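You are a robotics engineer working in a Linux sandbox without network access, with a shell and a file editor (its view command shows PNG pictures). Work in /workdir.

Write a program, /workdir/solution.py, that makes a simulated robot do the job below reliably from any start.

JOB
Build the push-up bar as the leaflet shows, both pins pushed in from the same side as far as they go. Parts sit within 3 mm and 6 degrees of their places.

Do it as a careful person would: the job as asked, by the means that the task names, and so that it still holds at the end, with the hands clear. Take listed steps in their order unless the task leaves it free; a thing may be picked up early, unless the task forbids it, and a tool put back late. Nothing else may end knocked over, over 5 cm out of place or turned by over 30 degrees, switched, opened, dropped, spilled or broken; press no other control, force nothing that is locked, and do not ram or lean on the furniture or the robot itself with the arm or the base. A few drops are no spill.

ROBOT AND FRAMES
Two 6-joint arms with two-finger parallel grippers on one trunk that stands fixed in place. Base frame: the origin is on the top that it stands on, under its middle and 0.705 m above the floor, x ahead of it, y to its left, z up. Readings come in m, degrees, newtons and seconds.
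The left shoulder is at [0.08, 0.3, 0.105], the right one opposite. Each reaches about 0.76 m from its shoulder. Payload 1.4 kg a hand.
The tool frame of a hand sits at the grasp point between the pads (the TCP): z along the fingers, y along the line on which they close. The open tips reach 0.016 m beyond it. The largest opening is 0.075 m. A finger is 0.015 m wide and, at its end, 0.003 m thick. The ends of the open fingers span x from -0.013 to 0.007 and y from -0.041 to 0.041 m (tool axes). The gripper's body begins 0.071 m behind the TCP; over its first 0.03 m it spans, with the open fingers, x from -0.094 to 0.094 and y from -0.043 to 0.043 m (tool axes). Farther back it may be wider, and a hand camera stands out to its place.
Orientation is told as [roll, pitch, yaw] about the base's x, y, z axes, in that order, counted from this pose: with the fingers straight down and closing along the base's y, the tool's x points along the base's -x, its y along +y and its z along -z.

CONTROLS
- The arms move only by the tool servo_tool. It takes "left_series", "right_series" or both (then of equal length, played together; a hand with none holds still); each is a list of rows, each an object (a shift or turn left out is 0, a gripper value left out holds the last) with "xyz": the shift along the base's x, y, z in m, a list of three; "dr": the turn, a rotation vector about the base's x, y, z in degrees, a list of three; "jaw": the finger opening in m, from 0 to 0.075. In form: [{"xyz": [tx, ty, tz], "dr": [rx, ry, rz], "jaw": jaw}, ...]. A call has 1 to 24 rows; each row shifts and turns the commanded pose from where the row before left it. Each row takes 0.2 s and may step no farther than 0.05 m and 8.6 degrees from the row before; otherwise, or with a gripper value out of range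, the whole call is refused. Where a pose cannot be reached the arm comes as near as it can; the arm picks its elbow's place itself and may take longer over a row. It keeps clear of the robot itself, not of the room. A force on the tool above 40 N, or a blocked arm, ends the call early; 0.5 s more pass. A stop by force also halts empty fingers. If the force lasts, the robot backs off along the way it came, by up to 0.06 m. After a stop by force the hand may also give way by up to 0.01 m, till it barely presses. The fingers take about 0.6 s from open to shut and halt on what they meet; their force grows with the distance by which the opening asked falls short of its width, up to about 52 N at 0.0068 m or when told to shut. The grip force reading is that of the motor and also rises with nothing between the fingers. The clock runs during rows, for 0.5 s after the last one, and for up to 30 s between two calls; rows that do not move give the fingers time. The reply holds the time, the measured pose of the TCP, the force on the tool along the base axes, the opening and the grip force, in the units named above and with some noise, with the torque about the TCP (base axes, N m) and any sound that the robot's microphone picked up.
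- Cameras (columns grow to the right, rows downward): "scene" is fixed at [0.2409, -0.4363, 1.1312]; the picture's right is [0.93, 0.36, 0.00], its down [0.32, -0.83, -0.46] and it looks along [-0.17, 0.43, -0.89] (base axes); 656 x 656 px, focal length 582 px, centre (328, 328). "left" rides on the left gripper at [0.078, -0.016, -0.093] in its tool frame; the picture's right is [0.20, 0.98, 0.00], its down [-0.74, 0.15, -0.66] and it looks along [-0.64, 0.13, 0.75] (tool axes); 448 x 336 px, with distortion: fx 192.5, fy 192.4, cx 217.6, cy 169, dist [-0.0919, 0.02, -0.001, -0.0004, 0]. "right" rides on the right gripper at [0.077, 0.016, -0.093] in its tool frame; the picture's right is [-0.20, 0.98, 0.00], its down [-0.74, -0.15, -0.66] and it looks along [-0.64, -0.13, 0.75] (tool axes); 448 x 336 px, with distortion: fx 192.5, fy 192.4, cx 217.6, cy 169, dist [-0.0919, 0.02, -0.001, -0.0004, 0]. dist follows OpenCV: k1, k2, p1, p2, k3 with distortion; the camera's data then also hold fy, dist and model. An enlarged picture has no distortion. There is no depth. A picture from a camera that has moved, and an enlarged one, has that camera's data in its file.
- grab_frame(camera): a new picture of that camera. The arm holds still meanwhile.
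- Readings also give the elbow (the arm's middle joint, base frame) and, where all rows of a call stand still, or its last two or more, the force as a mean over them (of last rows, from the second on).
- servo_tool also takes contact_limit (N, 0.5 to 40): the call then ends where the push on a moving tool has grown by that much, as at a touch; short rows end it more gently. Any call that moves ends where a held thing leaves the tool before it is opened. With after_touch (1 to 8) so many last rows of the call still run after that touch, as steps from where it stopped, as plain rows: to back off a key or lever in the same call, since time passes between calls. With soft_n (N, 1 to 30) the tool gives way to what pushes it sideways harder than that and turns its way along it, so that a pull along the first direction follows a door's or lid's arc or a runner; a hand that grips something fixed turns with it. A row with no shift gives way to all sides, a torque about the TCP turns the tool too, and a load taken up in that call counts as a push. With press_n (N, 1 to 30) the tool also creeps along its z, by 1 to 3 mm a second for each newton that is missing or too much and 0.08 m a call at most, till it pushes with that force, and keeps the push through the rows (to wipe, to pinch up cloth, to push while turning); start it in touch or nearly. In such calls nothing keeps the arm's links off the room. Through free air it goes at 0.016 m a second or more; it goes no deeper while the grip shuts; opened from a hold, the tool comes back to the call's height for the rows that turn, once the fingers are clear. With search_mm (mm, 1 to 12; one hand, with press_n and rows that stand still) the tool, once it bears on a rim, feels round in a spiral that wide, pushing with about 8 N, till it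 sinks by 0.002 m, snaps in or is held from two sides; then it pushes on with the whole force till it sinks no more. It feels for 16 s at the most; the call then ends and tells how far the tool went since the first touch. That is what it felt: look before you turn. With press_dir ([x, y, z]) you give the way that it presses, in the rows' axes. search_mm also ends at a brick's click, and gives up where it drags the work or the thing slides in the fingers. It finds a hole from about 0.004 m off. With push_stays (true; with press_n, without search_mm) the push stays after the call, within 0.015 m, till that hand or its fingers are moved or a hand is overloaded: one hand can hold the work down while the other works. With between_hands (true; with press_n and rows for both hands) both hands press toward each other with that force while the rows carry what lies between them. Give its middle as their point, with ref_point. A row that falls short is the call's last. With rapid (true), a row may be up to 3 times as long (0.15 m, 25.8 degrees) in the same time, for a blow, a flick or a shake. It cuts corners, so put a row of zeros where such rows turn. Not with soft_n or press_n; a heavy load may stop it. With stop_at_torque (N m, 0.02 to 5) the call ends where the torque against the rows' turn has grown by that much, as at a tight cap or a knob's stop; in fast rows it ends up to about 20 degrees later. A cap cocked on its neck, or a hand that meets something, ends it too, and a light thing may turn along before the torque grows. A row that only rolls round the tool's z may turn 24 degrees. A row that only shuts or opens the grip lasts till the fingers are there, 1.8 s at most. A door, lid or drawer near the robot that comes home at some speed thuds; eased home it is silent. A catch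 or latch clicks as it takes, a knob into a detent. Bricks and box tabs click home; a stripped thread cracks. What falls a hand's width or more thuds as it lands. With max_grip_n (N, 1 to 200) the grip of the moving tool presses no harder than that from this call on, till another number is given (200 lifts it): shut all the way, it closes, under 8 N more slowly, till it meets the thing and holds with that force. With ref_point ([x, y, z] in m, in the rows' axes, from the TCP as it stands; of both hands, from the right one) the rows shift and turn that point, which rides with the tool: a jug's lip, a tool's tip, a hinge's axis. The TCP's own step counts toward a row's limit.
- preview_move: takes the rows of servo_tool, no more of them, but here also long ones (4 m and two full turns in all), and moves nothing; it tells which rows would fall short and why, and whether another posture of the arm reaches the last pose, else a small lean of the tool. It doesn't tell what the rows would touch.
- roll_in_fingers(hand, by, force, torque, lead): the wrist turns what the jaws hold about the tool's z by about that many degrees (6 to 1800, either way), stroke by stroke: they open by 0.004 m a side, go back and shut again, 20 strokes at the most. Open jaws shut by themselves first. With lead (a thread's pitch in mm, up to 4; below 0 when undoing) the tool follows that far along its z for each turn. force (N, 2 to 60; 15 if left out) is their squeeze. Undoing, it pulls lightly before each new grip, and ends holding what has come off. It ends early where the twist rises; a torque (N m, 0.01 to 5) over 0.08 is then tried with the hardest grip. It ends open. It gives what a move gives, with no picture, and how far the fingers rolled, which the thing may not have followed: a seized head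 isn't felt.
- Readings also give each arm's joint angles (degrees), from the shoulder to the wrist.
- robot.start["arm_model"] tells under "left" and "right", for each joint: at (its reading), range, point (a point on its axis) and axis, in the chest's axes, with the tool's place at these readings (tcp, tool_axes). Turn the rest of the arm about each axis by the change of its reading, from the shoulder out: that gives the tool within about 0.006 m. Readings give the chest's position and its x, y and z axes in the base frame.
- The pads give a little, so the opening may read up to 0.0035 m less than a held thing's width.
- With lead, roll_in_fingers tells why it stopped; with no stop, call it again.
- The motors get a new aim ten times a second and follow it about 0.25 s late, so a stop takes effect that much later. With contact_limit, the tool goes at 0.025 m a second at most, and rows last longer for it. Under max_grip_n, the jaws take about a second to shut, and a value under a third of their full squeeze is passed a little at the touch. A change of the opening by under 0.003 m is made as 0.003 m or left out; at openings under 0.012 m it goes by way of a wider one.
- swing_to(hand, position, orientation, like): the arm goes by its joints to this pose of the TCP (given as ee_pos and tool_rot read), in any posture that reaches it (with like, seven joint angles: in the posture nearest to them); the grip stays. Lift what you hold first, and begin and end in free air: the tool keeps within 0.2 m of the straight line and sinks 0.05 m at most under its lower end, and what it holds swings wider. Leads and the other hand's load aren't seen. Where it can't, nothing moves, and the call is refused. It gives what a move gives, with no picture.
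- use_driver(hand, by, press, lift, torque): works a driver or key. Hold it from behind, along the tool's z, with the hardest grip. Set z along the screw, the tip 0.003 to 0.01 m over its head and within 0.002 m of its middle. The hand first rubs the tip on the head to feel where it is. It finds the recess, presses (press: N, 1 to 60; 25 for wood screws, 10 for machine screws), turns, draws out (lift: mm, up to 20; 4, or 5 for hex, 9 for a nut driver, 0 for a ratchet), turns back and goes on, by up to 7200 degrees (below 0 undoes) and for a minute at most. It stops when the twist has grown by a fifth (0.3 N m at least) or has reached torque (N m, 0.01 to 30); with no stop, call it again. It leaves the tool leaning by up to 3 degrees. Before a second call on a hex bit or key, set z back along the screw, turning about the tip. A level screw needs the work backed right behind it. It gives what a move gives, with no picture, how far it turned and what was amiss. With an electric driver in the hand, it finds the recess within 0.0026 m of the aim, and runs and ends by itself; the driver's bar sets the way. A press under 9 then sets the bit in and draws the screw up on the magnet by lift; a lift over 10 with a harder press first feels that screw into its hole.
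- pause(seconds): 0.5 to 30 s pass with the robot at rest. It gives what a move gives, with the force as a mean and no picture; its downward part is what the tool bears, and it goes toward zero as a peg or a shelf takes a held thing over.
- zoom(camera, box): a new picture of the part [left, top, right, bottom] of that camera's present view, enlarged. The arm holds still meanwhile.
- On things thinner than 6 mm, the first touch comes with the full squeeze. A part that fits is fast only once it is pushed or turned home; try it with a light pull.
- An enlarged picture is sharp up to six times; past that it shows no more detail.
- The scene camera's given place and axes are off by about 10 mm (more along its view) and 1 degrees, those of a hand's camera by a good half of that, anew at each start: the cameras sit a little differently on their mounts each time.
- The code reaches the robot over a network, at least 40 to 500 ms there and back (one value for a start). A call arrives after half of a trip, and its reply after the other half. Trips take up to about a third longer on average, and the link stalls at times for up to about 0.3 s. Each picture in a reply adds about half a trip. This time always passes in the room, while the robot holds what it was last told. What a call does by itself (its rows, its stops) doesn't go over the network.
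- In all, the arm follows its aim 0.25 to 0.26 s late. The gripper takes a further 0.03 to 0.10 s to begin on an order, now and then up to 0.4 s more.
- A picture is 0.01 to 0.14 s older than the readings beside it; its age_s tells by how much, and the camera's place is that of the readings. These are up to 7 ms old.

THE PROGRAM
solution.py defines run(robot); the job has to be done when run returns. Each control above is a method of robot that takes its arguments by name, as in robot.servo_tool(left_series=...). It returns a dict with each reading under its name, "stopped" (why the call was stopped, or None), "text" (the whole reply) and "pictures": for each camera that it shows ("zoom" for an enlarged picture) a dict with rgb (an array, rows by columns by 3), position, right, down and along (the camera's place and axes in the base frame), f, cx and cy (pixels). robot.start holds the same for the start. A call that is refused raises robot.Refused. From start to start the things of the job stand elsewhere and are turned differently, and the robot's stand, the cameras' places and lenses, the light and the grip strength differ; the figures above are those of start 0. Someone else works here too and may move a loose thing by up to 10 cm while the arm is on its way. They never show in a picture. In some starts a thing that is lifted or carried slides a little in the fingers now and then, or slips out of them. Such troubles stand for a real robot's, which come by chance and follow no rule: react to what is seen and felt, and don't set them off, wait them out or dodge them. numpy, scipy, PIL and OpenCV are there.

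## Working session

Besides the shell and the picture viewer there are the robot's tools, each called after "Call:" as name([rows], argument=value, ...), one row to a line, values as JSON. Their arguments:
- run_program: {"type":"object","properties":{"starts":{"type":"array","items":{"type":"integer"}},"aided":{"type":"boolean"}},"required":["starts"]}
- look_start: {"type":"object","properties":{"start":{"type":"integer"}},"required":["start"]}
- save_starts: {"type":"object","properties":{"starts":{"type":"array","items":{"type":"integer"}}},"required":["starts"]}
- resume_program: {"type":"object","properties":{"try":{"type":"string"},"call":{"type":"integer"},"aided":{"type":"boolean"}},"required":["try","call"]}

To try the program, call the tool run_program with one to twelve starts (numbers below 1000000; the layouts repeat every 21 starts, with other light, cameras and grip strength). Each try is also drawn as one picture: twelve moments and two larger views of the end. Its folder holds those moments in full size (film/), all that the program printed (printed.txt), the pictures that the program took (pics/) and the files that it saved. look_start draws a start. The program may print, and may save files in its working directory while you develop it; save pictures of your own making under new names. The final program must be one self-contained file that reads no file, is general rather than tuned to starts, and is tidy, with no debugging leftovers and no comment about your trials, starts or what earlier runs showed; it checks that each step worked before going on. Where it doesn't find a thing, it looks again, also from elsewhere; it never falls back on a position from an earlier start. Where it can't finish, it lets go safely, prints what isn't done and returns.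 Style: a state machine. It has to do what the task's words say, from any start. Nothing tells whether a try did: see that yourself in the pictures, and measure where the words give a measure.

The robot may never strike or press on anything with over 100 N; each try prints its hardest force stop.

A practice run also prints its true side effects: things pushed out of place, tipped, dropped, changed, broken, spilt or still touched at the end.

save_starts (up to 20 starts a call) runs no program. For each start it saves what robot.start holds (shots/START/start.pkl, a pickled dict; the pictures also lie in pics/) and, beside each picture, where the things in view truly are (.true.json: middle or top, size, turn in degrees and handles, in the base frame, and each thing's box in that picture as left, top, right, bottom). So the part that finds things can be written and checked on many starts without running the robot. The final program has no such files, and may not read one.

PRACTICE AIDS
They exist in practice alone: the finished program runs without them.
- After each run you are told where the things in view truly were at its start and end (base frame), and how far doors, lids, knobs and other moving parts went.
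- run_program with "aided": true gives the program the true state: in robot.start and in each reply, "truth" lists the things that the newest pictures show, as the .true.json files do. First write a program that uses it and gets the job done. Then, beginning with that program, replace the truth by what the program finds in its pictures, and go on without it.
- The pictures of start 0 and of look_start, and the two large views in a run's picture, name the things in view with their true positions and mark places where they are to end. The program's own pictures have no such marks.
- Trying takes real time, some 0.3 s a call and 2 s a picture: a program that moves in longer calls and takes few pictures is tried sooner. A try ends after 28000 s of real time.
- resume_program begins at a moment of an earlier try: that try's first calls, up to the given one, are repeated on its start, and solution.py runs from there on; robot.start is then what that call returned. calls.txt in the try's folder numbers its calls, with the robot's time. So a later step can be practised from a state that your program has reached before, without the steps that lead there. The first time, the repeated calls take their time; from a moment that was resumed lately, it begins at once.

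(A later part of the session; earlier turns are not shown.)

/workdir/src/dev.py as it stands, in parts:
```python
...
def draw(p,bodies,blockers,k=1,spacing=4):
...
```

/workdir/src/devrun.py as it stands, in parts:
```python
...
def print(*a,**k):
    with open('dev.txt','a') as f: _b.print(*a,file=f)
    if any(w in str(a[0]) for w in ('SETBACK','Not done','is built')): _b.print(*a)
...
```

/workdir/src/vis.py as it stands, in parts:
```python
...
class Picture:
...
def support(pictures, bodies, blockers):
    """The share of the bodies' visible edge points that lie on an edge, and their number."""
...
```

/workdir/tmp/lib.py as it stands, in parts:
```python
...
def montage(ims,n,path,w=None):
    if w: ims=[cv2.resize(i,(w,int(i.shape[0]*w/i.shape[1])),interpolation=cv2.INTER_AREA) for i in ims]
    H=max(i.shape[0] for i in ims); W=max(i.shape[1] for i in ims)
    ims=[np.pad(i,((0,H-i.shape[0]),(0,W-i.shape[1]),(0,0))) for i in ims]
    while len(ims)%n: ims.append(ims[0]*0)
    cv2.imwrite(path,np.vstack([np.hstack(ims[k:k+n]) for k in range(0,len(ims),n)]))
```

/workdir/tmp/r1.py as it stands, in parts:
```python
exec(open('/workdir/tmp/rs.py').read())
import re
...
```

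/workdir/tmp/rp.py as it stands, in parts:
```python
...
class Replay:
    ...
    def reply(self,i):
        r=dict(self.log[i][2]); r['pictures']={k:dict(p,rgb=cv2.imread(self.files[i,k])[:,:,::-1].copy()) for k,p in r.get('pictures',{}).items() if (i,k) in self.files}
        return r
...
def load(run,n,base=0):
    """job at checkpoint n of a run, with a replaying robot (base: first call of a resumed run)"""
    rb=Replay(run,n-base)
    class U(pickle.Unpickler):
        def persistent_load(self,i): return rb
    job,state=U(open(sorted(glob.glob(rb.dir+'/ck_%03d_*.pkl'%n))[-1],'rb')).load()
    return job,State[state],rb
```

```bash
cd /workdir; cat src/job.py
```

```text
# ------------------------------------------------------------ state machine

class State(enum.Enum):
    WAKE = enum.auto()          # lift the hands and check how the cameras sit
    SURVEY = enum.auto()        # find everything, and note which seats are filled
    CHOOSE = enum.auto()        # take the leaflet's next step and plan a grasp
    FETCH = enum.auto()         # grip the part and lift it
    CARRY = enum.auto()         # bring it before its seat, or over a spot to lay it on
    ENTER = enum.auto()         # line it up and start it into the seat
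    PUSH = enum.auto()          # push it home
    LAY = enum.auto()           # lay it down, to grip it anew
    RELEASE = enum.auto()       # let go, and see that it stays
    INSPECT = enum.auto()       # with the hands clear, check the whole work
    RECOVER = enum.auto()       # back out after a setback
    GIVE_UP = enum.auto()       # put down what is held and tell what is not done
    DONE = enum.auto()


MOST_SETBACKS, MOST_DETOURS = 15, 12
WORK_AREA = corners(np.linspace(0.12, 0.55, 8), np.linspace(-0.22, 0.38, 10), (0.01, 0.1))
SEARCH_AREAS = corners((0.1, 0.28, 0.46), (-0.24, -0.06, 0.12, 0.3), [0.0])
PARKING = {"left": [[-bearing, -15, 90, 70, 90, 0] for bearing in (50, 70)],
           "right": [[-bearing, *rest, 90, 0] for bearing in (60, 45, 85)
                     for rest in ([0, 90, 70], [30, 65, 55])]}


def leaflet(world):
    """The seats, in the order in which the leaflet fills them."""
    upright, _, bar, pin, _ = (part.kind for part in world.parts)
    sockets = {name: Body("socket", socket_shape(), parent=Body("end", None, pose(x * EX), world.sole))
               for name, x in (("first", -SOCKET_X), ("second", SOCKET_X))}
    forks = Body("forks", None, pose(HOLE_Z * EZ), world.sole)
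    return [*(Seat(name + " upright", upright, socket, TENON, 0.01, marks=[socket])
              for name, socket in sockets.items()),
            Seat("grip bar", bar, forks, UPRIGHT_TOP - HOLE_Z + BAR_RADIUS, SOCKET_X, marks=[*sockets.values()]),
            *(Seat(name + " pin", pin, Body("hole", None, facing_y(-1, UPRIGHT_HALF, 0, HOLE_Z), socket),
                   PIN_SHAFT, snug=0.001, marks=[socket]) for name, socket in sockets.items())]


class Job:
    def __init__(self, robot):
        self.robot, self.world = robot, World(robot)
        self.arm, self.helper = self.world.arms["left"], self.world.arms["right"]
        self.seats = leaflet(self.world)
        self.pin_seats = self.seats[-2:]
        self.keep_out = []          # room that belongs to other things
        self.lookers = [self.arm]   # the arms whose cameras are on the work
        self.part = self.grasp = self.target = None
        self.play = IN_FINGERS      # how far the held part may be from where it is believed to be
        self.way_out = None         # a tool pose to which the arm can back out in a straight line
        self.setbacks, self.detours = [], 0

    def run(self, state=State.WAKE):
        while state is not State.DONE:
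            try:
                state = self.step(state)
            except (Setback, self.robot.Refused, ValueError) as trouble:
                self.setbacks.append(trouble)
                state = State.RECOVER if len(self.setbacks) <= MOST_SETBACKS else State.GIVE_UP

    def step(self, state):
        return getattr(self, state.name.lower())()

    # ---- moving

    def holding(self):
        return self.part is not None and self.part.parent is self.arm.hold

    def planner(self, arm, leave_out=()):
        bodies = [body for body in self.world.blockers()
                  if body not in (*arm.bodies, *leave_out) and body.parent is not arm.hold]
        return Planner(arm, bodies + self.keep_out)

    def travel(self, arm, goal):
        """Takes an arm through free air to a tool pose or to joint angles."""
        q = goal if goal.ndim == 1 else arm.joints_for(goal)
        if joint_margin(q) < 1:
            raise Setback("the %s arm cannot reach there" % arm.hand)
        load = apply(inv(arm.tool.pose), self.part.cloud()) if self.holding() and arm is self.arm else ()
        arm.swing(self.planner(arm).route(q, arm.width, load))

    def park(self, arm):
        """Swings an arm outward, to where it hides least of the work from the scene camera."""
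        def hidden(q):
            bodies = [Body("link", body.shape, where)
                      for body, where in zip([*arm.links, arm.tool], links(arm.hand, q))]
            return Solids(bodies).hide(self.world.eye, WORK_AREA).sum()

        goal = min(np.array(PARKING[arm.hand], float), key=hidden)
        if np.abs(goal - arm.q).max() > 5:
            self.travel(arm, goal)
        self.lookers = [self.arm]

    def bring(self, distance, speed=0.06):
        """Takes the held part in a straight line to that distance from its target."""
        self.arm.line(self.tool_at(self.target.back(distance)), speed, free=distance > self.target.depth)

    def tool_at(self, where):
        """The tool pose that puts the held part at a pose."""
        return where @ inv(self.part.pose) @ self.arm.tool.pose

    def held_grasp(self):
        return Grasp(inv(self.part.pose) @ self.arm.tool.pose, self.grasp.width, 0.0)

    def hover(self, target):
        """Takes the held part through free air to just before a target."""
        twin = self.planner(self.arm).put(target, self.held_grasp())[1]
        if twin is None:
            raise Setback("the place for the %s is out of reach" % self.part.name)
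        self.part.local = self.part.local @ inv(twin)
        goal, self.way_out = self.tool_at(target.back(target.depth + HOVER)), None
        self.travel(self.arm, goal)
        self.target, self.way_out = target, goal

    def let_go(self):
        arm = self.arm
        arm.relax()
        arm.grip(self.grasp.width + SPARE)
        self.part.place(self.part.pose)
        self.way_out = arm.tool.pose @ pose(-BACK_OFF * EZ)
        self.back_out()

    def back_out(self):
        goal, self.way_out = self.way_out, None
        if goal is not None:
            self.arm.line(goal, free=False)

    # ---- looking

    def expect(self, points, loose):
        """Looks at the work; whatever is loose has to be about where it is believed to be."""
        missing = self.world.look(self.lookers, points, loose)
        if any(body in loose or body is self.arm.tool for body in missing):
            raise Setback("not seen as expected: " + ", ".join(body.name for body in missing))

    def marks(self):
        """The target's sockets, set straight, with the leeway that they and the sole have."""
        for mark in self.target.marks:
            mark.local = np.eye(4)
        return {mark: WOBBLY for mark in self.target.marks} | {self.world.sole: FLAT for _ in self.target.marks}

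    def sight(self):
        """Looks at the held part and at its target. Returns how the part stands to that."""
        part, target = self.part, self.target
        if abs(self.arm.width - self.grasp.width) > 0.007:
            raise Setback("the %s has slipped from the fingers" % part.name)
        mouth = apply(target.back(target.depth), np.vstack(part.shape.hulls))
        ends = apply(target.body.pose, corners((-target.span, target.span), [0], [0]))
        points = np.vstack([part.cloud(), mouth, *(around(end, 0.03) for end in ends)])
        self.expect(points, {self.arm.hold: self.play} | self.marks())
        return target.offset(part)

    def take_bearings(self, arm, point, cost, tries=3):
        """Tries viewpoints for a point until the arm's camera has shown how its hand truly stands."""
        for view in itertools.islice(self.planner(arm).viewpoints(point, cost), tries):
            self.travel(arm, view)
            if not self.world.look([arm], around(point, 0.12), {}) and arm.drift.q is not None:
                return True
        return False

    def watch(self):
        """Sets the helper's camera where it sees the mouth of the seat from the side."""
        world, helper, frame = self.world, self.helper, self.target.body.pose
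        points = apply(frame, np.outer(np.linspace(0.002, 0.05, 5), EZ))
        solids = Solids([body for body in world.blockers() if body not in (*helper.bodies, self.part)])

        def cost(camera, _):
            sight = camera.pose[:3, 3] - frame[:3, 3]
            return (3 * abs(unit(sight) @ frame[:3, 2] - 0.5) + 4 * abs(unit(sight)[2] - 0.3)
                    + 4 * np.linalg.norm(sight) + 5 * solids.hide(camera, points).mean())

        if self.take_bearings(helper, points[2], cost):
            self.lookers = [self.arm, helper]
        return helper in self.lookers

    def show_pin(self):
        """A pin's tilt in the fingers shows only from the side. Where the helper has no such view
        of the pin's seat, it is shown the pin farther along the sole."""
        seat, sole = self.target, self.world.sole.pose
        along = sole[:3, 0] * np.sign(sole[:3, 0] @ (sole - seat.body.pose)[:3, 3])
        for shift, tilt in itertools.product((0.21, 0.13), (0, 15, -15)):
            where = shifted(seat.back(seat.depth), shift * along) @ spin(EX, tilt)
            stage = Seat("stage", seat.kind, Body("stage", None, where))
            if self.planner(self.arm).put(stage, self.held_grasp())[1] is not None:
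                self.hover(stage)
                if self.watch():
                    self.sight()
                    self.play = STEADY
                    break
        self.park(self.helper)

    def searches(self, thing, overview):
        """Pictures in which to seek a thing, each with the centre and radius of its area and
        its arm: first the scene camera's, then those of the hands, from near its last place on."""
        world, last = self.world, thing.pose[:3, 3] * [1, 1, 0]
        areas = sorted([last, *SEARCH_AREAS], key=lambda centre: np.linalg.norm(centre - last))
        if thing not in world.parts:
            yield overview, WORK_AREA.mean(0), 0.42, None
        for centre in areas[:len(areas) if thing in world.parts else 0]:
            yield world.zoom(around(centre, 0.16) * [1, 1, 0.3]), centre, 0.14, None
        for centre in areas:
            arm = world.arms["left" if centre[1] > 0 else "right"]
            self.park(self.helper if arm is self.arm else self.arm)
            self.take_bearings(arm, centre, lambda camera, _: gap(camera.pose, pose(centre + 0.35 * EZ))[0], 1)
            yield world.zoom(around(centre, 0.3) * [1, 1, 0], arm), centre, 0.16, arm

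    def seek(self, thing, overview):
        """Finds a thing that is not where it was. Returns a close picture of it."""
        hints = [seat.back(0) for seat in self.seats if seat.kind is thing.kind]
        hints += [thing.pose] if thing in self.world.known else []
        self.world.known.discard(thing)
        for picture, centre, radius, arm in self.searches(thing, overview):
            closer = self.world.find(thing, picture, centre, radius, arm, hints)
            if closer:
                return closer
        raise Setback("the %s is nowhere to be seen" % thing.name)

    def take_stock(self):
        """With the hands out of the way, makes sure of every thing's place and of the seats."""
        world = self.world
        self.park(self.helper)
        self.park(self.arm)
        overview = world.overview()
        for seat in self.seats:
            for mark in seat.marks:
                mark.local = np.eye(4)
        moved = [thing for thing in (world.sole, world.tray) if not world.confirm(thing)]
        closer = [self.seek(thing, overview) for thing in moved]
        if moved:
            world.level([overview, *closer], {} if self.keep_out else {world.eye: spread((6, 6, 10), 0.6)})
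        if not self.keep_out:
            self.map_table()
        loose = [part for part in world.parts if part.parent is not self.arm.hold]
        for part in [part for part in loose if not world.confirm(part)]:
            self.seek(part, overview)
        for seat in self.seats:
            seat.part = next((part for part in loose if part.kind is seat.kind and seat.is_filled_by(part)), None)
            if seat.part:
                seat.take(seat.part)

    def map_table(self):
        """Turns the sole's x toward the tray, and leaves the room beyond the tray and
        behind the pole to other things."""
        sole, tray = self.world.sole, self.world.tray
        if sole.pose[:3, 0] @ (tray.pose - sole.pose)[:3, 3] < 0:
            sole.local = sole.local @ spin(EZ, 180)
        beyond = Shape().solid(corners((0.17, 0.6), (0.0, 0.6), (0, 0.22)))
        beyond.solid(corners((0.03, 0.6), (0.2, 0.6), (0, 0.2)))
        behind = Shape().solid(corners((-0.6, -0.05), (-0.25, 0.2), (0, 0.3)))
        self.keep_out = [Body("other things", beyond, tray.pose), Body("leaflet", behind)]

    # ---- planning

    def planners(self, part):
        """A planner for each arm with the other one parked; first the arm that holds the part or is nearer."""
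        pairs = [(self.arm, self.helper), (self.helper, self.arm)]
        if not self.holding():
            pairs.sort(key=lambda pair: np.linalg.norm(arm_foot(pair[0].hand) - part.pose[:3, 3]))
        return [self.planner(arm, [part, *other.bodies]) for arm, other in pairs]

    def places(self, kind, room):
        """Free places to lay a part on, the tray first, each as a list of spots at various turns.
        They lie between things that stand on the table, so there is table under them."""
        world = self.world
        standing = [world.sole.cloud(), world.tray.cloud(), np.array([arm_foot(hand) for hand in SIDE])]
        table = ConvexHull(np.vstack(standing)[:, :2]).equations
        grid = corners(np.arange(0.12, 0.6, 0.06), np.arange(-0.3, 0.4, 0.06), [0.0])
        grid = grid[(grid[:, :2] @ table[:, :2].T + table[:, 2]).max(1) < -0.02]
        grid = sorted(grid, key=lambda point: np.linalg.norm(point - world.sole.pose[:3, 3]))
        hull = np.vstack(kind.shape.hulls)
        cloud = np.vstack([hull, (hull + hull.mean(0)) / 2])
        for point in [*apply(world.tray.pose, [(-0.03, -0.04, 0), (0.04, -0.04, 0)]), *grid]:
            body, spots = Body("spot", None, pose([*point[:2], world.ground(point[None])[0]])), []
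            for yaw in range(0, 360, 30):
                lying = spin(EZ, yaw) @ kind.restings[0]
                lying = shifted(lying, -apply(lying, hull).mean(0) * [1, 1, 0])
                points = apply(body.pose @ lying, cloud)
                if room.distance(points + 0.002 * EZ).min() > 0 and np.ptp(world.ground(points)) == 0:
                    spots.append(Seat("spot", kind, body, lying=lying))
            yield spots

    def plan(self, part, seat):
        """How to bring a part to a seat or, with no seat given, to lay it down."""
        takes, gives, plans = [], [], []
        for planner in self.planners(part):
            if not self.holding():
                takes += planner.takes(part)
            elif planner.arm is self.arm:
                takes += [Plan(1.0, planner, self.held_grasp(), np.eye(4))]
            plans = best_first([*plans, seat and plan_to(seat, takes)])
            if not (plans and plans[0].rating > FAIR) and self.detours < MOST_DETOURS:
                gives = seat and gives + planner.gives(seat)
                plans = best_first([*plans, plan_detour(self.places(part.kind, planner.room), takes, gives)])
            if plans and plans[0].rating > FAIR - DETOUR:
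                break
        if not plans:
            raise Setback("no way to bring the %s to its place" % part.name)
        return plans[0]

    def choose_side(self, pin):
        """Both pins go in from one side, the one where the hands have more room."""
        def face(side):
            for seat in self.pin_seats:
                seat.body.local = facing_y(side, UPRIGHT_HALF, 0, HOLE_Z)

        def ease(side):
            face(side)
            return min(max((plan.rating for planner in self.planners(pin) for plan in planner.gives(seat)),
                           default=-9.0) for seat in self.pin_seats)

        face(-1 if ease(-1) > 0.1 else max((-1, 1), key=ease))

    # ---- states

    def wake(self):
        for arm in (self.arm, self.helper):
            arm.swing([arm.q + [0, -4, -6, -2, 0, 0], arm.q + [0, -14, -8, -4, 0, 0]])
            pictures = [self.world.zoom(arm.fingertips(), arm)]
            self.park(arm)
            pictures.append(self.world.zoom(arm.fingertips(), arm))
            self.world.aim_hand_camera(arm, pictures)
        self.world.aim_scene_camera()
        return State.SURVEY

    def survey(self):
        self.take_stock()
        return State.CHOOSE

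    def choose(self):
        seat = next((seat for seat in self.seats if seat.part is None), None)
        if seat is None:
            return State.INSPECT
        if not self.holding():
            spare = [part for part in self.world.parts
                     if part.kind is seat.kind and all(part is not other.part for other in self.seats)]
            self.part = min(spare, key=lambda part: gap(part.pose, seat.back(0))[0])
        if seat is self.pin_seats[0] and not self.pin_seats[1].part and not seat.is_entered_by(self.part):
            self.choose_side(self.part)
        plan = self.plan(self.part, seat if self.part.kind is seat.kind else None)
        if plan.planner.arm is not self.arm:
            self.arm, self.helper = self.helper, self.arm
            self.park(self.helper)
        self.part.local = self.part.local @ plan.twin
        self.grasp, self.target = plan.grasp, plan.target
        return State.CARRY if self.holding() else State.FETCH

    def fetch(self):
        arm, part, grasp = self.arm, self.part, self.grasp
        if abs(arm.width - grasp.width - SPARE) > 0.004:
            arm.grip(grasp.width + SPARE)
        joints = inverse(arm.hand, part.pose @ grasp.pose)
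        if arm.drift.q is None and not self.take_bearings(
                arm, part.pose[:3, 3], lambda _, q: np.linalg.norm(q - joints) / 100):
            raise Setback("the %s hand's camera shows nothing that is known" % arm.hand)
        self.travel(arm, part.pose @ grasp.pose @ pose(-BACK_OFF * EZ))
        self.way_out = arm.tool.pose
        for back in (0.02, 0.0):
            self.expect(np.vstack([part.cloud(), around(part.pose[:3, 3], 0.04)]), {part: IN_PLACE})
            arm.line(part.pose @ grasp.pose @ pose(-back * EZ))
        arm.grip(0.0)
        if abs(arm.width - grasp.width) > 0.006:
            raise Setback("the fingers did not close on the %s" % part.name)
        entered = self.target.is_entered_by(part)
        arm.hold.local, part.parent, part.local, self.play = np.eye(4), arm.hold, inv(grasp.pose), IN_FINGERS
        if entered:
            part.place(nearest_twin(part.kind, part.pose, self.target.back(0)), arm.hold)
            self.way_out = self.tool_at(self.target.back(self.target.depth + HOVER))
            return State.PUSH
        self.way_out = shifted(arm.tool.pose, LIFT * EZ)
        self.back_out()
        return State.CARRY

    def carry(self):
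        target, self.play = self.target, IN_FINGERS
        self.hover(target)
        if target in self.pin_seats and not self.watch():
            self.show_pin()
            self.hover(target)
        self.sight()
        return State.ENTER if target in self.seats else State.LAY

    def enter(self):
        seat, misses = self.target, 0
        for attempt in range(8):
            self.bring(seat.depth + 0.005, 0.04)
            if self.sight()[1] < 0.0012 + 0.0001 * attempt:
                self.bring(seat.depth - 0.008, 0.04)
                self.sight()
                if seat.is_entered_by(self.part):
                    return State.PUSH
                misses += 1
            self.bring(seat.depth + 0.023)
            if misses == 3:
                break
        raise Setback("the %s does not go in" % seat.name)

    def push(self):
        """In short stages, and at the end a little past home, so that the part truly bears."""
        seat, past = self.target, 0.0015
        short = seat.offset(self.part)[0]
        while past < 0.006 and seat.is_entered_by(self.part):
            aim = short - 0.014 if short > 0.018 else -past
            self.bring(aim, 0.04)
            before, short = short, self.sight()[0]
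            if aim < 0 and short < seat.snug:
                return State.RELEASE
            if aim < 0 or before - short < 0.004:
                past += 0.0015
        raise Setback("the %s does not go home" % seat.name)

    def lay(self):
        self.bring(0.008)
        self.sight()
        self.bring(-0.001, 0.03)
        self.detours += 1
        return State.RELEASE

    def release(self):
        part, target = self.part, self.target
        self.let_go()
        target.take(part)
        self.expect(np.vstack([part.cloud(), around(part.pose[:3, 3], 0.04)]),
                    {part: IN_PLACE if target in self.seats else spread(3, 3)})
        if target in self.seats:
            if not target.is_filled_by(part):
                raise Setback("the %s is not home" % target.name)
            target.part = part
            target.take(part)
        self.park(self.helper)
        return State.CHOOSE

    def inspect(self):
        self.take_stock()
        if any(seat.part is None for seat in self.seats):
            raise Setback("a part has come loose")
        print("The push-up bar is built, with both pins pushed home from the same side.")
        return State.DONE

    def recover(self):
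        arm = self.arm
        for each in (self.arm, self.helper):
            if each.jolted:
                each.rebase()
        if self.holding() and abs(arm.width - self.grasp.width) > 0.007:
            self.part.place(self.part.pose)
            self.world.known.discard(self.part)
        if arm.shut and not self.holding():
            arm.grip(self.grasp.width + SPARE)
        self.back_out()
        return State.SURVEY

    def give_up(self):
        for step in (self.recover, self.set_down, lambda: self.park(self.helper), lambda: self.park(self.arm)):
            with contextlib.suppress(Setback, self.robot.Refused, ValueError):
                step()
        undone = ", ".join(seat.name for seat in self.seats if seat.part is None)
        print("Not done: %s (%s)." % (undone or "the last check", self.setbacks[-1]))
        return State.DONE

    def set_down(self):
        """Lays a held part on a free spot or, failing that, on whatever lies under it."""
        if self.holding():
            with contextlib.suppress(Setback):
                self.hover(self.plan(self.part, None).target)
            cloud = self.part.cloud()
            drop = (cloud[:, 2] - self.world.ground(cloud)).min()
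            self.arm.line(shifted(self.arm.tool.pose, -drop * EZ), free=False)
            self.let_go()


def run(robot):
    Job(robot).run()
```

```bash
cd /workdir; cat tmp/rp.py tmp/rs.py tmp/lib.py tmp/ed.py tmp/sum.py; cat runs/016_start5/dev.txt | cut -c1-260
```

```text
"""replay helpers"""
exec(open('/workdir/tmp/lib.py').read())
import types
_m=types.ModuleType('_sol'); sys.modules['_sol']=_m
for _k,_v in list(globals().items()):
    if isinstance(_v,type): setattr(_m,_k,_v)
class Replay:
    class Refused(Exception): pass
    def __init__(self,run,at=0):
        self.dir=glob.glob('runs/%03d_*'%run)[0] if isinstance(run,int) else run
        self.log=pickle.load(open(self.dir+'/log.pkl','rb'))
        js=sorted(glob.glob(self.dir+'/pics/*.json')); pool=[(j,json.load(open(j))) for j in js if 'true' not in j]
        self.files={}
        for i,(name,kw,r) in enumerate(self.log):
            for k,p in r.get('pictures',{}).items():
                for j,d in pool:
                    if j.endswith('_%s.json'%k) and abs(d['f']-p['f'])<.02 and abs(d['cx']-p['cx'])<.02 and np.abs(np.subtract(d['position'],p['position'])).max()<1e-4:
                        self.files[i,k]=j[:-5]+'.png'; pool.remove((j,d)); break
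        self.n=at; self.start=self.reply(0)
    def reply(self,i):
        r=dict(self.log[i][2]); r['pictures']={k:dict(p,rgb=cv2.imread(self.files[i,k])[:,:,::-1].copy()) for k,p in r.get('pictures',{}).items() if (i,k) in self.files}
        return r
    def __getattr__(self,name):
        if name.startswith('__'): raise AttributeError(name)
        def f(**kw):
            self.n+=1
            assert self.log[self.n][0]==name,(self.n,self.log[self.n][0],name)
            return self.reply(self.n)
        return f
def load(run,n,base=0):
    """job at checkpoint n of a run, with a replaying robot (base: first call of a resumed run)"""
    rb=Replay(run,n-base)
    class U(pickle.Unpickler):
        def persistent_load(self,i): return rb
    job,state=U(open(sorted(glob.glob(rb.dir+'/ck_%03d_*.pkl'%n))[-1],'rb')).load()
    return job,State[state],rb
"""re-run the sights of a run from a checkpoint"""
exec(open('/workdir/tmp/rp.py').read())
def fresh(job):
    w=job.world
    for t,k in zip([w.sole,w.tray,*w.parts],[sole_kind,tray_kind,upright_kind,upright_kind,bar_kind,pin_kind,pin_kind]):
        t.shape=t.kind.shape=k().shape
    for s in job.seats[:2]: s.body.shape=socket_shape()
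    for a in w.arms.values():
        for f,side in zip(a.fingers,(-1,1)): f.shape=finger_shape(side)
def groups(rb,a,b):
    g={}
    for i in range(a+1,b+2):
        name,kw,r=rb.log[i] if i<len(rb.log) else ('end',{}, {})
        if name=='zoom': g[kw['camera']]=i
        else:
            if g: yield 'look',g; g={}
            if i<=b and name!='grab_frame' and 'clock' in r: yield 'move',(kw,r)
def err(t,r):
    c=(lambda p:(p.min(0)+p.max(0))/2)(np.vstack(t.shape.hulls)); c=apply(t.pose,c)*1000
    if t.name=='sole': c[2]-=1.5
    o=[o for o in r.get('truth',[]) if t.name in o['name']]
    return min((c-np.array(o['centre'])*1000 for o in o),key=np.linalg.norm) if o else np.full(3,np.nan)
def resight(run,n,b,show=True,save=None,prep=None):
    job,state,rb=load(run,n); fresh(job); w=job.world; out=[]
    if prep: prep(job)
    for what,g in groups(rb,n,b):
        if what=='move':
            for h,a in w.arms.items():
                if h+'_series' in g[0]: a.note(g[1])
            continue
        ps={c:Picture(rb.reply(i)['pictures']['zoom'],w.eye if c=='scene' else w.arms[c].camera) for c,i in g.items()}
        arms=[w.arms[c] for c in g if c!='scene']; i=max(g.values())
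        if not arms: continue
        t0=time.process_time()
        loose={job.arm.hold:job.play}|job.marks() if job.arm in arms else {}
        if job.arm in arms and job.target.span: job.part.place(nearest_twin(job.part.kind,job.part.pose,job.target.back(0)),job.arm.hold)
        miss=w.refit(arms,list(ps.values()),loose,12); o=job.target.offset(job.part); r=rb.log[i][2]; e=err(job.part,r)-err(w.sole,r)
        out.append((i,o,e))
        if show: print('#%d'%i,''.join(c[0] for c in g),'short %.1f aside %.1f'%(o[0]*1e3,o[1]*1e3),'rel err',e.round(1),'hold',mmdeg(twist_to(np.eye(4),job.arm.hold.local)).round(1),[b.name for b in miss],'%.1fs'%(time.process_time()-t0))
        if save: cv2.imwrite(save%i,np.hstack([cv2.resize(im,(im.shape[1]*336//im.shape[0],336)) for p in ps.values() for im in [draw(p,w.things(),w.blockers())]]))
    return out
import os,json,pickle,glob,sys,time
os.chdir('/workdir')
exec(''.join(open('src/%s.py'%n).read() for n in 'head kin shapes kinds vis find arm world plan job dev'.split() if os.path.exists('src/%s.py'%n)))
def montage(ims,n,path,w=None):
    if w: ims=[cv2.resize(i,(w,int(i.shape[0]*w/i.shape[1])),interpolation=cv2.INTER_AREA) for i in ims]
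    H=max(i.shape[0] for i in ims); W=max(i.shape[1] for i in ims)
    ims=[np.pad(i,((0,H-i.shape[0]),(0,W-i.shape[1]),(0,0))) for i in ims]
    while len(ims)%n: ims.append(ims[0]*0)
    cv2.imwrite(path,np.vstack([np.hstack(ims[k:k+n]) for k in range(0,len(ims),n)]))
def sub(path, old, new):
    path='/workdir/src/%s.py'%path; s=open(path).read(); assert s.count(old)==1,(path,old,s.count(old)); open(path,'w').write(s.replace(old,new))
def cut(path,a,b,new):
    path='/workdir/src/%s.py'%path; s=open(path).read(); i=s.index(a); j=s.index(b,i) if b else len(s); open(path,'w').write(s[:i]+new+s[j:])
"""short account of runs"""
import sys,glob,re
for pat in sys.argv[1:]:
  for d in sorted(glob.glob('/workdir/runs/%s*'%pat)):
    try: L=open(d+'/dev.txt').read().split('\n')
    except FileNotFoundError: continue
    out=d.split('/')[-1]+':'; st=''
    for l in L:
        m=re.match(r'([A-Z_]+) #(\d+)',l)
        if m:
            st=m[1]
            if st in('ENTER','PUSH','LAY','SURVEY','INSPECT'): out+=' '+st[0]
        elif m:=re.match(r'\s+plan (\w)\w+ (\w+).*-> (.*) z in',l): out+='\n  %s %s>%s'%(m[1],m[2][:3],m[3][:3])
        elif m:=re.match(r'\s+short (\S+) aside (\S+)',l):
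            if st=='ENTER': out+=' %.0f/%s'%(float(m[1]),m[2])
            elif st=='PUSH': out+=' '+m[1]
        elif 'SETBACK' in l: out+=' !!'+l.strip()[8:90].replace('Setback ','')
        elif 'MISSING' in l: out+=' (miss%s %s)'%(l.split()[0],l.split('MISSING')[1].split()[0])
        elif 'find#' in l and 't=' not in l and int(re.search(r'#(\d+)',l)[1])>14: out+=' {%s}'%re.sub(r'\(.*?\) ','',l.strip(),count=1)[4:70]
        elif 'confirm' in l and 'False' in l: out+=' {%s}'%l.strip()[7:].split('(')[0]
        elif 'built' in l: out+=' BUILT'
        elif 'Not done' in l: out+=l
    print(out)
WAKE #0 t=0
  mounts ['(-0.8 -2.8 -12.1 -0.0 -0.1 -0.4)', '(-1.0 -1.9 6.8 -0.1 -0.1 -0.1)']
SURVEY #9 t=7
   find#11 sole scene (335.0 80.0 55.0) -> (159.5 -44.5 23.6)(-0.0 0.0 1.0) 1.00 2s
   find#12 tray scene (335.0 80.0 55.0) -> (409.2 198.3 0.6)(-0.0 0.0 1.0) 0.84 2s
   [('sole', '(159.8 -44.1 24.0)', 35.3), ('tray', '(409.4 198.7 0.0)', 49.8)] [False, False, False, False, False]  ERRsol(-0.2 -0.1 1.5)
CHOOSE #17 t=7
  plan left upright -> first upright z in part (0.5 0.0 -0.9) 0s
FETCH #17 t=7
   #22 [l s100/31 t70/133 u89/100 u90/18 g88/73] [s s99/125 t76/293 g91/212 p94/30 p95/31] dL(-12.5 10.6 13.3 -4.7 -2.3 1.2) 5s
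   #24 [l t82/197 u94/175 u90/67 g76/145] dL(-4.3 -3.1 -1.6 0.5 -1.0 0.0) 0s
   #26 [l t85/184 u95/156 u75/42 g86/121] dL(2.1 0.5 0.3 -0.0 0.1 0.2) 0s
CARRY #29 t=45
   #32 [l s78/83 u96/100] dL(-0.8 -2.4 2.8 0.4 0.3 -0.2) ERRupr(-17.1 -9.6 1.4) MISSING socket 0s
   #32 [l s80/82 u96/100] ERRupr(-17.5 -9.9 1.2) MISSING socket 0s
  SETBACK #32 Setback not seen as expected: socket
RECOVER #32 t=52
SURVEY #33 t=54
   [('sole', '(159.9 -44.1 24.0)', 35.2), ('tray', '(409.5 199.2 0.0)', 49.9)] [False, False, False, False, False]  ERRsol(-0.1 -0.1 1.5) ERRupr(-3.7 17.9 3.6) ERRpin(0.2 1.2 0.0)
CHOOSE #42 t=63
  plan left upright -> first upright z in part (-0.4 0.0 -0.9) 0s
CARRY #42 t=63
   #45 [l s71/86 u18/100] ERRupr(-24.9 -14.7 4.2) MISSING hold,socket 1s
   #45 [l s77/78 u94/149] dhold(10.8 0.1 -1.0 1.1 -7.2 -0.7) ERRupr(-18.2 -9.8 0.5) MISSING socket 1s
  SETBACK #45 Setback not seen as expected: socket
RECOVER #45 t=74
SURVEY #46 t=76
  SETBACK #48 Setback the left arm was stopped: stopped in row 14 (left hand): the held thing left the tool; the commanded pose is now the measured one
RECOVER #48 t=85
SURVEY #50 t=87
   find#59 upright scene (235.2 514.3 0.0) -> (215.7 483.8 14.2)(-0.5 -0.9 -0.0) 0.90 9s
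   [('sole', '(159.8 -43.9 24.0)', 35.2), ('tray', '(409.5 199.2 0.0)', 49.9)] [False, False, False, False, False]  ERRsol(-0.2 0.1 1.5) ERRupr(-0.0 1.8 -0.8) ERRpin(0.2 1.2 0.0)
CHOOSE #59 t=87
  plan left upright -> first upright z in part (0.5 0.0 -0.9) 0s
FETCH #59 t=87
   #61 [l t96/184 u72/42 u94/176 g94/140 p94/14 p68/14] dL(-1.4 -1.8 -1.5 -0.2 0.0 -0.2) ERRupr(-0.0 1.8 -0.8) 0s
   #63 [l t88/180 u64/52 u94/167 g87/134] dL(1.1 -1.6 0.0 0.1 0.1 0.1) ERRupr(-0.0 1.8 -0.8) ERRupr(-0.2 1.6 -0.1) 0s
CARRY #66 t=111
   #69 [l s76/80 u95/167] dhold(4.1 0.2 2.4 0.1 -4.4 -0.1) ERRupr(-0.0 1.8 -0.8) ERRupr(-17.1 -10.4 0.8) MISSING socket 1s
   #69 [l s76/80 u95/168] ERRupr(-0.0 1.8 -0.8) ERRupr(-17.1 -10.4 0.8) MISSING socket 0s
  SETBACK #69 Setback not seen as expected: socket
RECOVER #69 t=119
SURVEY #70 t=121
  SETBACK #70 Setback no clear way for the left arm
RECOVER #70 t=121
SURVEY #70 t=121
  SETBACK #70 Setback no clear way for the left arm
```

```bash
cd /workdir; cat runs/016_start3/dev.txt | cut -c1-230 | head -70; ls runs/016_start3 runs/016_start3/pics | head -80
```

```text
WAKE #0 t=0
  mounts ['(-1.3 -3.5 -0.5 0.1 -0.2 -0.2)', '(0.4 -2.6 -10.7 0.0 0.0 0.4)']
SURVEY #9 t=9
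   find#11 sole scene (335.0 80.0 55.0) -> (210.4 -40.3 23.6)(0.0 0.0 1.0) 0.99 3s
   find#12 tray scene (335.0 80.0 55.0) -> (418.8 198.4 -2.5)(-0.0 0.0 1.0) 0.83 4s
   [('sole', '(210.6 -41.0 24.0)', 32.3), ('tray', '(418.9 196.9 -0.0)', 41.3)] [False, False, False, False, False]  ERRsol(-0.4 -0.0 1.5)
CHOOSE #17 t=9
  plan left upright -> first upright z in part (0.5 0.0 -0.9) 0s
FETCH #17 t=9
   #22 [l s15/37 t26/135 u28/106 u15/17 g44/74] [s s97/222 t84/352 u93/40 u93/86 g85/198 p94/32 p91/33] MISSING tool 5s
   #22 [l s16/38 t26/133 u28/106 u16/17 g45/74] [s s98/222 t84/352 u94/40 u93/86 g86/198 p91/32 p91/33] MISSING tool 5s
   #25 [l s73/107 t57/93 u42/61 u34/24 g50/64] [s s98/222 t85/337 u94/57 u92/171 g84/198 p90/32 p91/33] dL(-3.5 -15.0 -11.9 5.3 -1.6 -4.9) 5s
   #28 [l t44/173 u24/185 u27/76 g40/152] [s s98/98 t66/328 u97/67 u97/90 g68/195] dupri(-0.3 -0.3 1.1 0.3 -0.4 -0.2) MISSING tool 2s
   #28 [l t44/173 u25/186 u28/76 g40/152] [s s98/98 t65/328 u98/67 u98/90 g69/195] MISSING tool 5s
  SETBACK #28 Setback not seen as expected: tool
RECOVER #28 t=65
SURVEY #29 t=75
   [('sole', '(210.6 -40.9 24.0)', 32.3), ('tray', '(419.0 196.9 -0.0)', 41.4)] [False, False, False, False, False]  ERRsol(-0.4 0.1 1.5)
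CHOOSE #39 t=83
  plan left upright -> first upright z in part (0.5 0.0 -0.9) 0s
FETCH #39 t=83
   #42 [l t64/180 u84/161 u52/58 g63/136] dL(1.8 3.1 -0.7 0.2 -0.5 -0.5) dupri(0.5 0.6 1.6 0.4 3.2 -0.0) ERRupr(2.0 1.7 2.4) 1s
   #44 [l t70/173 u93/156 u68/47 g48/124] dL(1.6 2.1 0.6 -0.1 -0.1 0.0) ERRupr(3.1 1.6 2.6) 1s
CARRY #47 t=109
   #50 [l s70/85 u83/104] dL(-1.4 -2.5 7.5 1.2 0.6 0.0) dhold(-0.5 0.3 -1.9 0.5 -2.2 -0.8) ERRupr(9.3 1.8 6.0) 0s
      short 37.4 aside 18.8 turned 3.9 (-3.2 18.5) w49.6
ENTER #50 t=116
   #52 [l s68/80 u92/104] dL(-1.4 -1.6 2.1 -0.1 0.2 0.1) ERRupr(8.7 1.9 6.0) 1s
      short 23.1 aside 6.5 turned 1.1 (-2.5 5.9) w49.6
   #55 [l s72/78 u94/102] ERRupr(8.4 2.2 6.1) 0s
      short 23.2 aside 0.8 turned 0.6 (-0.8 0.1) w49.6
   #57 [l s68/75 u94/103] ERRupr(10.2 2.2 5.0) 0s
      short 22.1 aside 0.8 turned 1.2 (0.4 -0.6) w49.6
   #60 [l s73/75 u94/103] dL(-1.0 -0.1 0.4 -0.1 0.1 0.0) ERRupr(9.4 1.8 5.8) 0s
      short 22.8 aside 1.0 turned 0.2 (-0.5 0.9) w49.6
   #62 [l s75/76 u95/102] ERRupr(8.6 1.1 5.2) 0s
      short 22.4 aside 1.3 turned 0.9 (-1.0 0.8) w49.6
   #65 [l s61/77 u94/101] ERRupr(6.7 1.5 5.6) 0s
      short 22.6 aside 2.3 turned 0.2 (-2.3 -0.4) w49.6
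   #68 [l s74/76 u94/101] dL(1.1 -0.4 0.3 -0.0 0.2 -0.0) ERRsol(0.4 -0.3 1.6) ERRupr(7.4 1.0 5.3) 0s
      short 22.2 aside 2.8 turned 0.2 (1.2 2.5) w49.6
   #71 [l s73/77 u94/102] ERRsol(1.0 -0.0 1.6) ERRupr(9.1 1.8 5.2) 0s
      short 22.2 aside 3.5 turned 0.7 (-0.9 -3.3) w49.6
   #74 [l s79/74 u94/102] ERRupr(8.0 0.9 4.6) 0s
      short 21.6 aside 1.8 turned 0.3 (-1.2 1.2) w49.6
   #76 [l s79/76 u93/102] ERRupr(8.2 1.2 4.4) 0s
      short 21.5 aside 2.0 turned 0.8 (-1.4 1.3) w49.6
  SETBACK #77 Setback the first upright does not go in
RECOVER #77 t=164
SURVEY #78 t=166
   confirm#82 sole True (-1.4 0.7 0.3 0.1 -0.0 -0.3)
   confirm#83 tray True (-0.1 1.4 -0.6 -0.1 0.0 -0.0)
   [('sole', '(210.6 -41.1 24.3)', 32.3), ('tray', '(419.1 197.4 -0.6)', 41.4)] [False, False, False, False, False]  ERRsol(-0.4 -0.1 1.8) ERRupr(18.3 -10.3 0.1) ERRupr(0.4 0.6 -1.3)
CHOOSE #87 t=176
  plan left upright -> first upright z in part (-0.4 -0.0 -0.9) 0s
CARRY #87 t=176
   #90 [l s89/81 u94/105] ERRsol(-1.0 0.1 1.8) ERRupr(5.6 1.3 4.9) 0s
      short 34.9 aside 19.1 turned 3.2 (6.8 17.8) w49.6
ENTER #90 t=190
   #92 [l s77/76 u94/102] dL(-0.1 -1.4 1.2 -0.2 0.2 -0.1) ERRsol(-0.6 -0.5 1.9) ERRupr(7.2 1.7 4.2) 0s
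      short 20.9 aside 3.7 turned 1.2 (-2.0 -3.1) w49.6
   #95 [l s83/76 u93/102] ERRsol(-0.6 -0.5 1.9) ERRupr(7.4 1.9 3.9) 0s
      short 20.7 aside 1.0 turned 0.4 (-0.9 0.4) w49.6
   #97 [l s91/77 u93/101] dL(-1.4 -0.2 0.8 -0.3 0.3 -0.0) ERRsol(-0.2 -0.2 1.9) ERRupr(5.1 1.1 3.5) 0s
      short 20.3 aside 3.5 turned 1.1 (-3.4 0.5) w49.6
   #100 [l s87/75 u93/101] ERRsol(0.1 -0.1 1.9) ERRupr(5.3 1.2 3.5) 0s
      short 20.3 aside 1.5 turned 0.4 (-1.4 -0.7) w49.6
   #103 [l s90/75 u92/102] ERRsol(-0.0 -0.1 1.9) ERRupr(4.8 1.3 4.6) 0s
      short 20.3 aside 1.9 turned 0.2 (-1.0 1.6) w49.6
   #106 [l s93/75 u91/102] ERRsol(0.0 -0.2 1.9) ERRupr(4.5 1.6 4.4) 0s
runs/016_start3:
calls.txt
ck_009_SURVEY.pkl
ck_017_CHOOSE.pkl
ck_028_RECOVER.pkl
ck_029_SURVEY.pkl
ck_039_CHOOSE.pkl
ck_047_CARRY.pkl
ck_050_ENTER.pkl
ck_077_RECOVER.pkl
ck_078_SURVEY.pkl
ck_087_CARRY.pkl
ck_087_CHOOSE.pkl
ck_090_ENTER.pkl
ck_108_PUSH.pkl
ck_114_RECOVER.pkl
ck_115_SURVEY.pkl
ck_124_CARRY.pkl
ck_124_CHOOSE.pkl
ck_127_ENTER.pkl
ck_140_PUSH.pkl
ck_146_RECOVER.pkl
ck_147_SURVEY.pkl
ck_156_CARRY.pkl
ck_156_CHOOSE.pkl
ck_159_ENTER.pkl
ck_166_PUSH.pkl
ck_172_RECOVER.pkl
ck_173_SURVEY.pkl
ck_182_CARRY.pkl
ck_182_CHOOSE.pkl
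ck_185_ENTER.pkl
ck_189_PUSH.pkl
dev.txt
film
film.png
find_011.jpg
find_012.jpg
log.pkl
look_022.jpg
look_025.jpg
look_028.jpg
look_042.jpg
look_044.jpg
look_050.jpg
look_052.jpg
look_055.jpg
look_057.jpg
look_060.jpg
look_062.jpg
look_065.jpg
look_068.jpg
look_071.jpg
look_074.jpg
look_076.jpg
look_090.jpg
look_092.jpg
look_095.jpg
look_097.jpg
look_100.jpg
look_103.jpg
look_106.jpg
look_108.jpg
look_110.jpg
look_112.jpg
look_114.jpg
look_127.jpg
look_129.jpg
look_132.jpg
look_135.jpg
look_138.jpg
look_140.jpg
look_142.jpg
look_144.jpg
look_146.jpg
look_159.jpg
look_161.jpg
look_164.jpg
look_166.jpg
look_168.jpg
```

```bash
cd /workdir; cat tmp/grid.py; python tmp/grid.py tmp/g.jpg 2 700 runs/016_start5/look_032.jpg runs/016_start3/look_050.jpg runs/016_start5/look_024.jpg runs/016_start3/look_044.jpg
```

```text
import sys,cv2,numpy as np
out=sys.argv[1]; n=int(sys.argv[2]); w=int(sys.argv[3]); fs=sys.argv[4:]
ims=[]
for f in fs:
    im=cv2.imread(f); h=int(round(im.shape[0]*w/im.shape[1])); im=cv2.resize(im,(w,h),interpolation=cv2.INTER_AREA if w<im.shape[1] else cv2.INTER_CUBIC)
    cv2.putText(im,f.split('/')[-1][:-4],(4,14),0,0.5,(0,255,0),1); ims.append(im)
H=max(i.shape[0] for i in ims)
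ims=[np.vstack([i,np.zeros((H-i.shape[0],w,3),np.uint8)]) for i in ims]
while len(ims)%n: ims.append(np.zeros_like(ims[0]))
cv2.imwrite(out,np.vstack([np.hstack(ims[k:k+n]) for k in range(0,len(ims),n)]))
```

View /workdir/tmp/g.jpg

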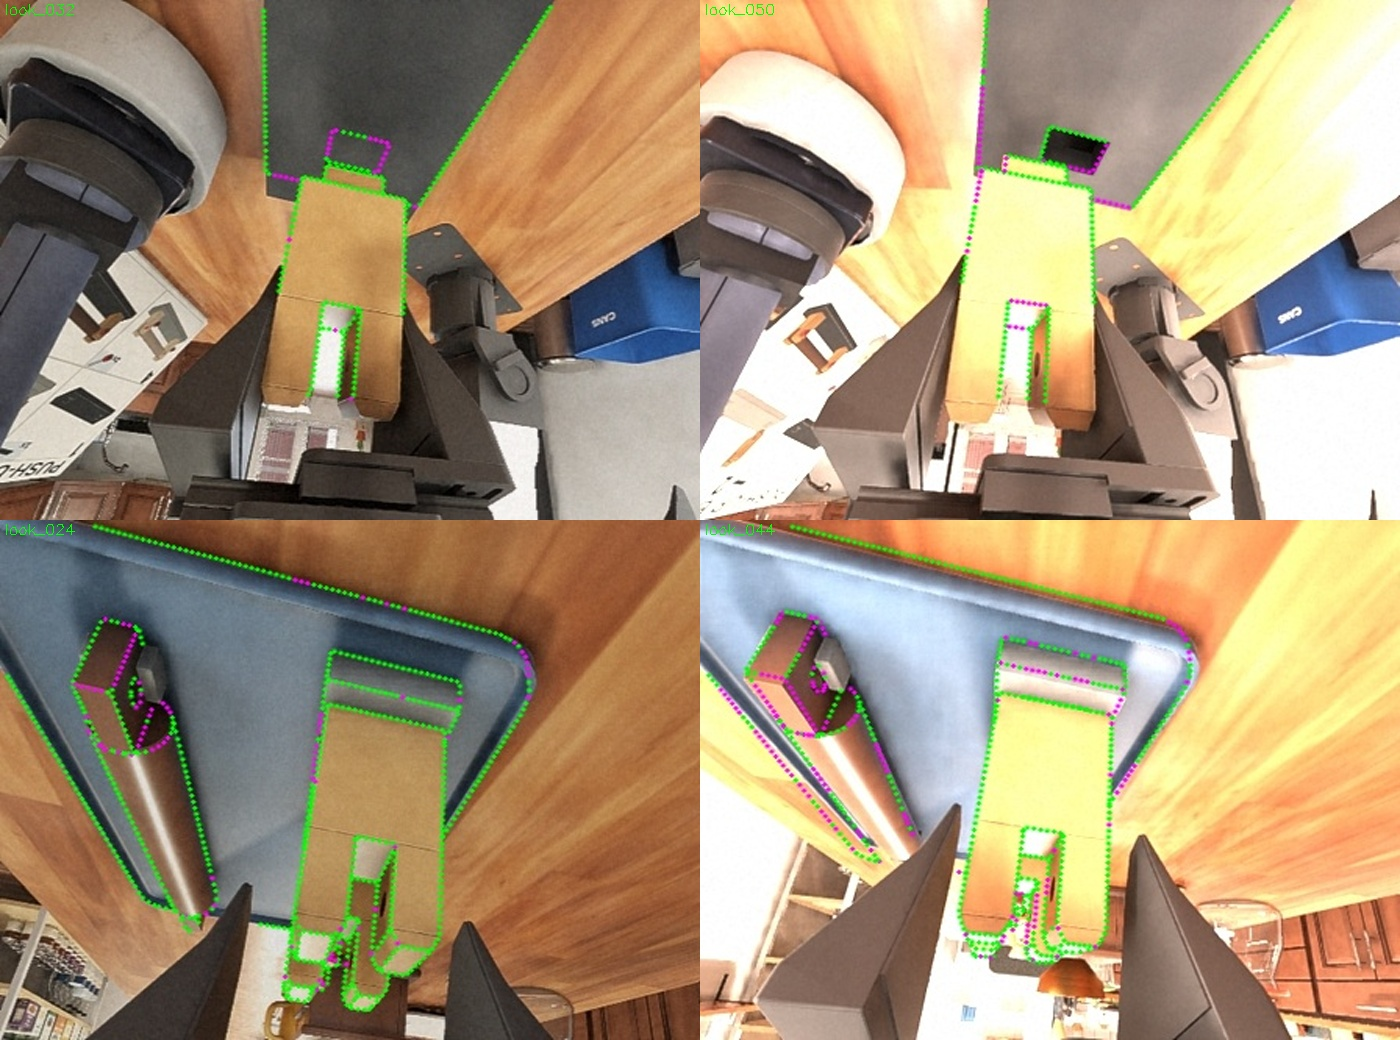

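```bash
cd /workdir; cat > tmp/m1.py <<'E'
exec(open('/workdir/tmp/rs.py').read())
ims=[]
for run in ('runs/016_start5','runs/016_start3'):
    job,state,rb=load(run,9); w=job.world
    for i,(name,kw,r) in enumerate(rb.log[:10]):
        if name=='zoom':
            a=w.arms[kw['camera']]; p=Picture(rb.reply(i)['pictures']['zoom'],a.camera)
            print(i,kw,support([p],a.fingers,[a.tool,*a.fingers]))
            ims.append(draw(p,a.fingers,[a.tool,*a.fingers]))
montage(ims,4,'tmp/g.jpg',448)
E
python tmp/m1.py
```

```text
2 {'camera': 'left', 'box': [63, 88, 360, 311]} (np.float64(0.9773354810934336), 85)
4 {'camera': 'left', 'box': [63, 88, 360, 311]} (np.float64(0.9025079130151076), 85)
6 {'camera': 'right', 'box': [74, 87, 371, 310]} (np.float64(0.9593240339393574), 107)
8 {'camera': 'right', 'box': [74, 87, 371, 310]} (np.float64(0.9405091818484657), 107)
2 {'camera': 'left', 'box': [62, 88, 359, 311]} (np.float64(0.9490412077953125), 100)
4 {'camera': 'left', 'box': [62, 88, 359, 311]} (np.float64(0.8862327891704725), 100)
6 {'camera': 'right', 'box': [74, 86, 372, 309]} (np.float64(0.8799835413855971), 87)
8 {'camera': 'right', 'box': [74, 86, 372, 309]} (np.float64(0.9169202384360119), 87)
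```

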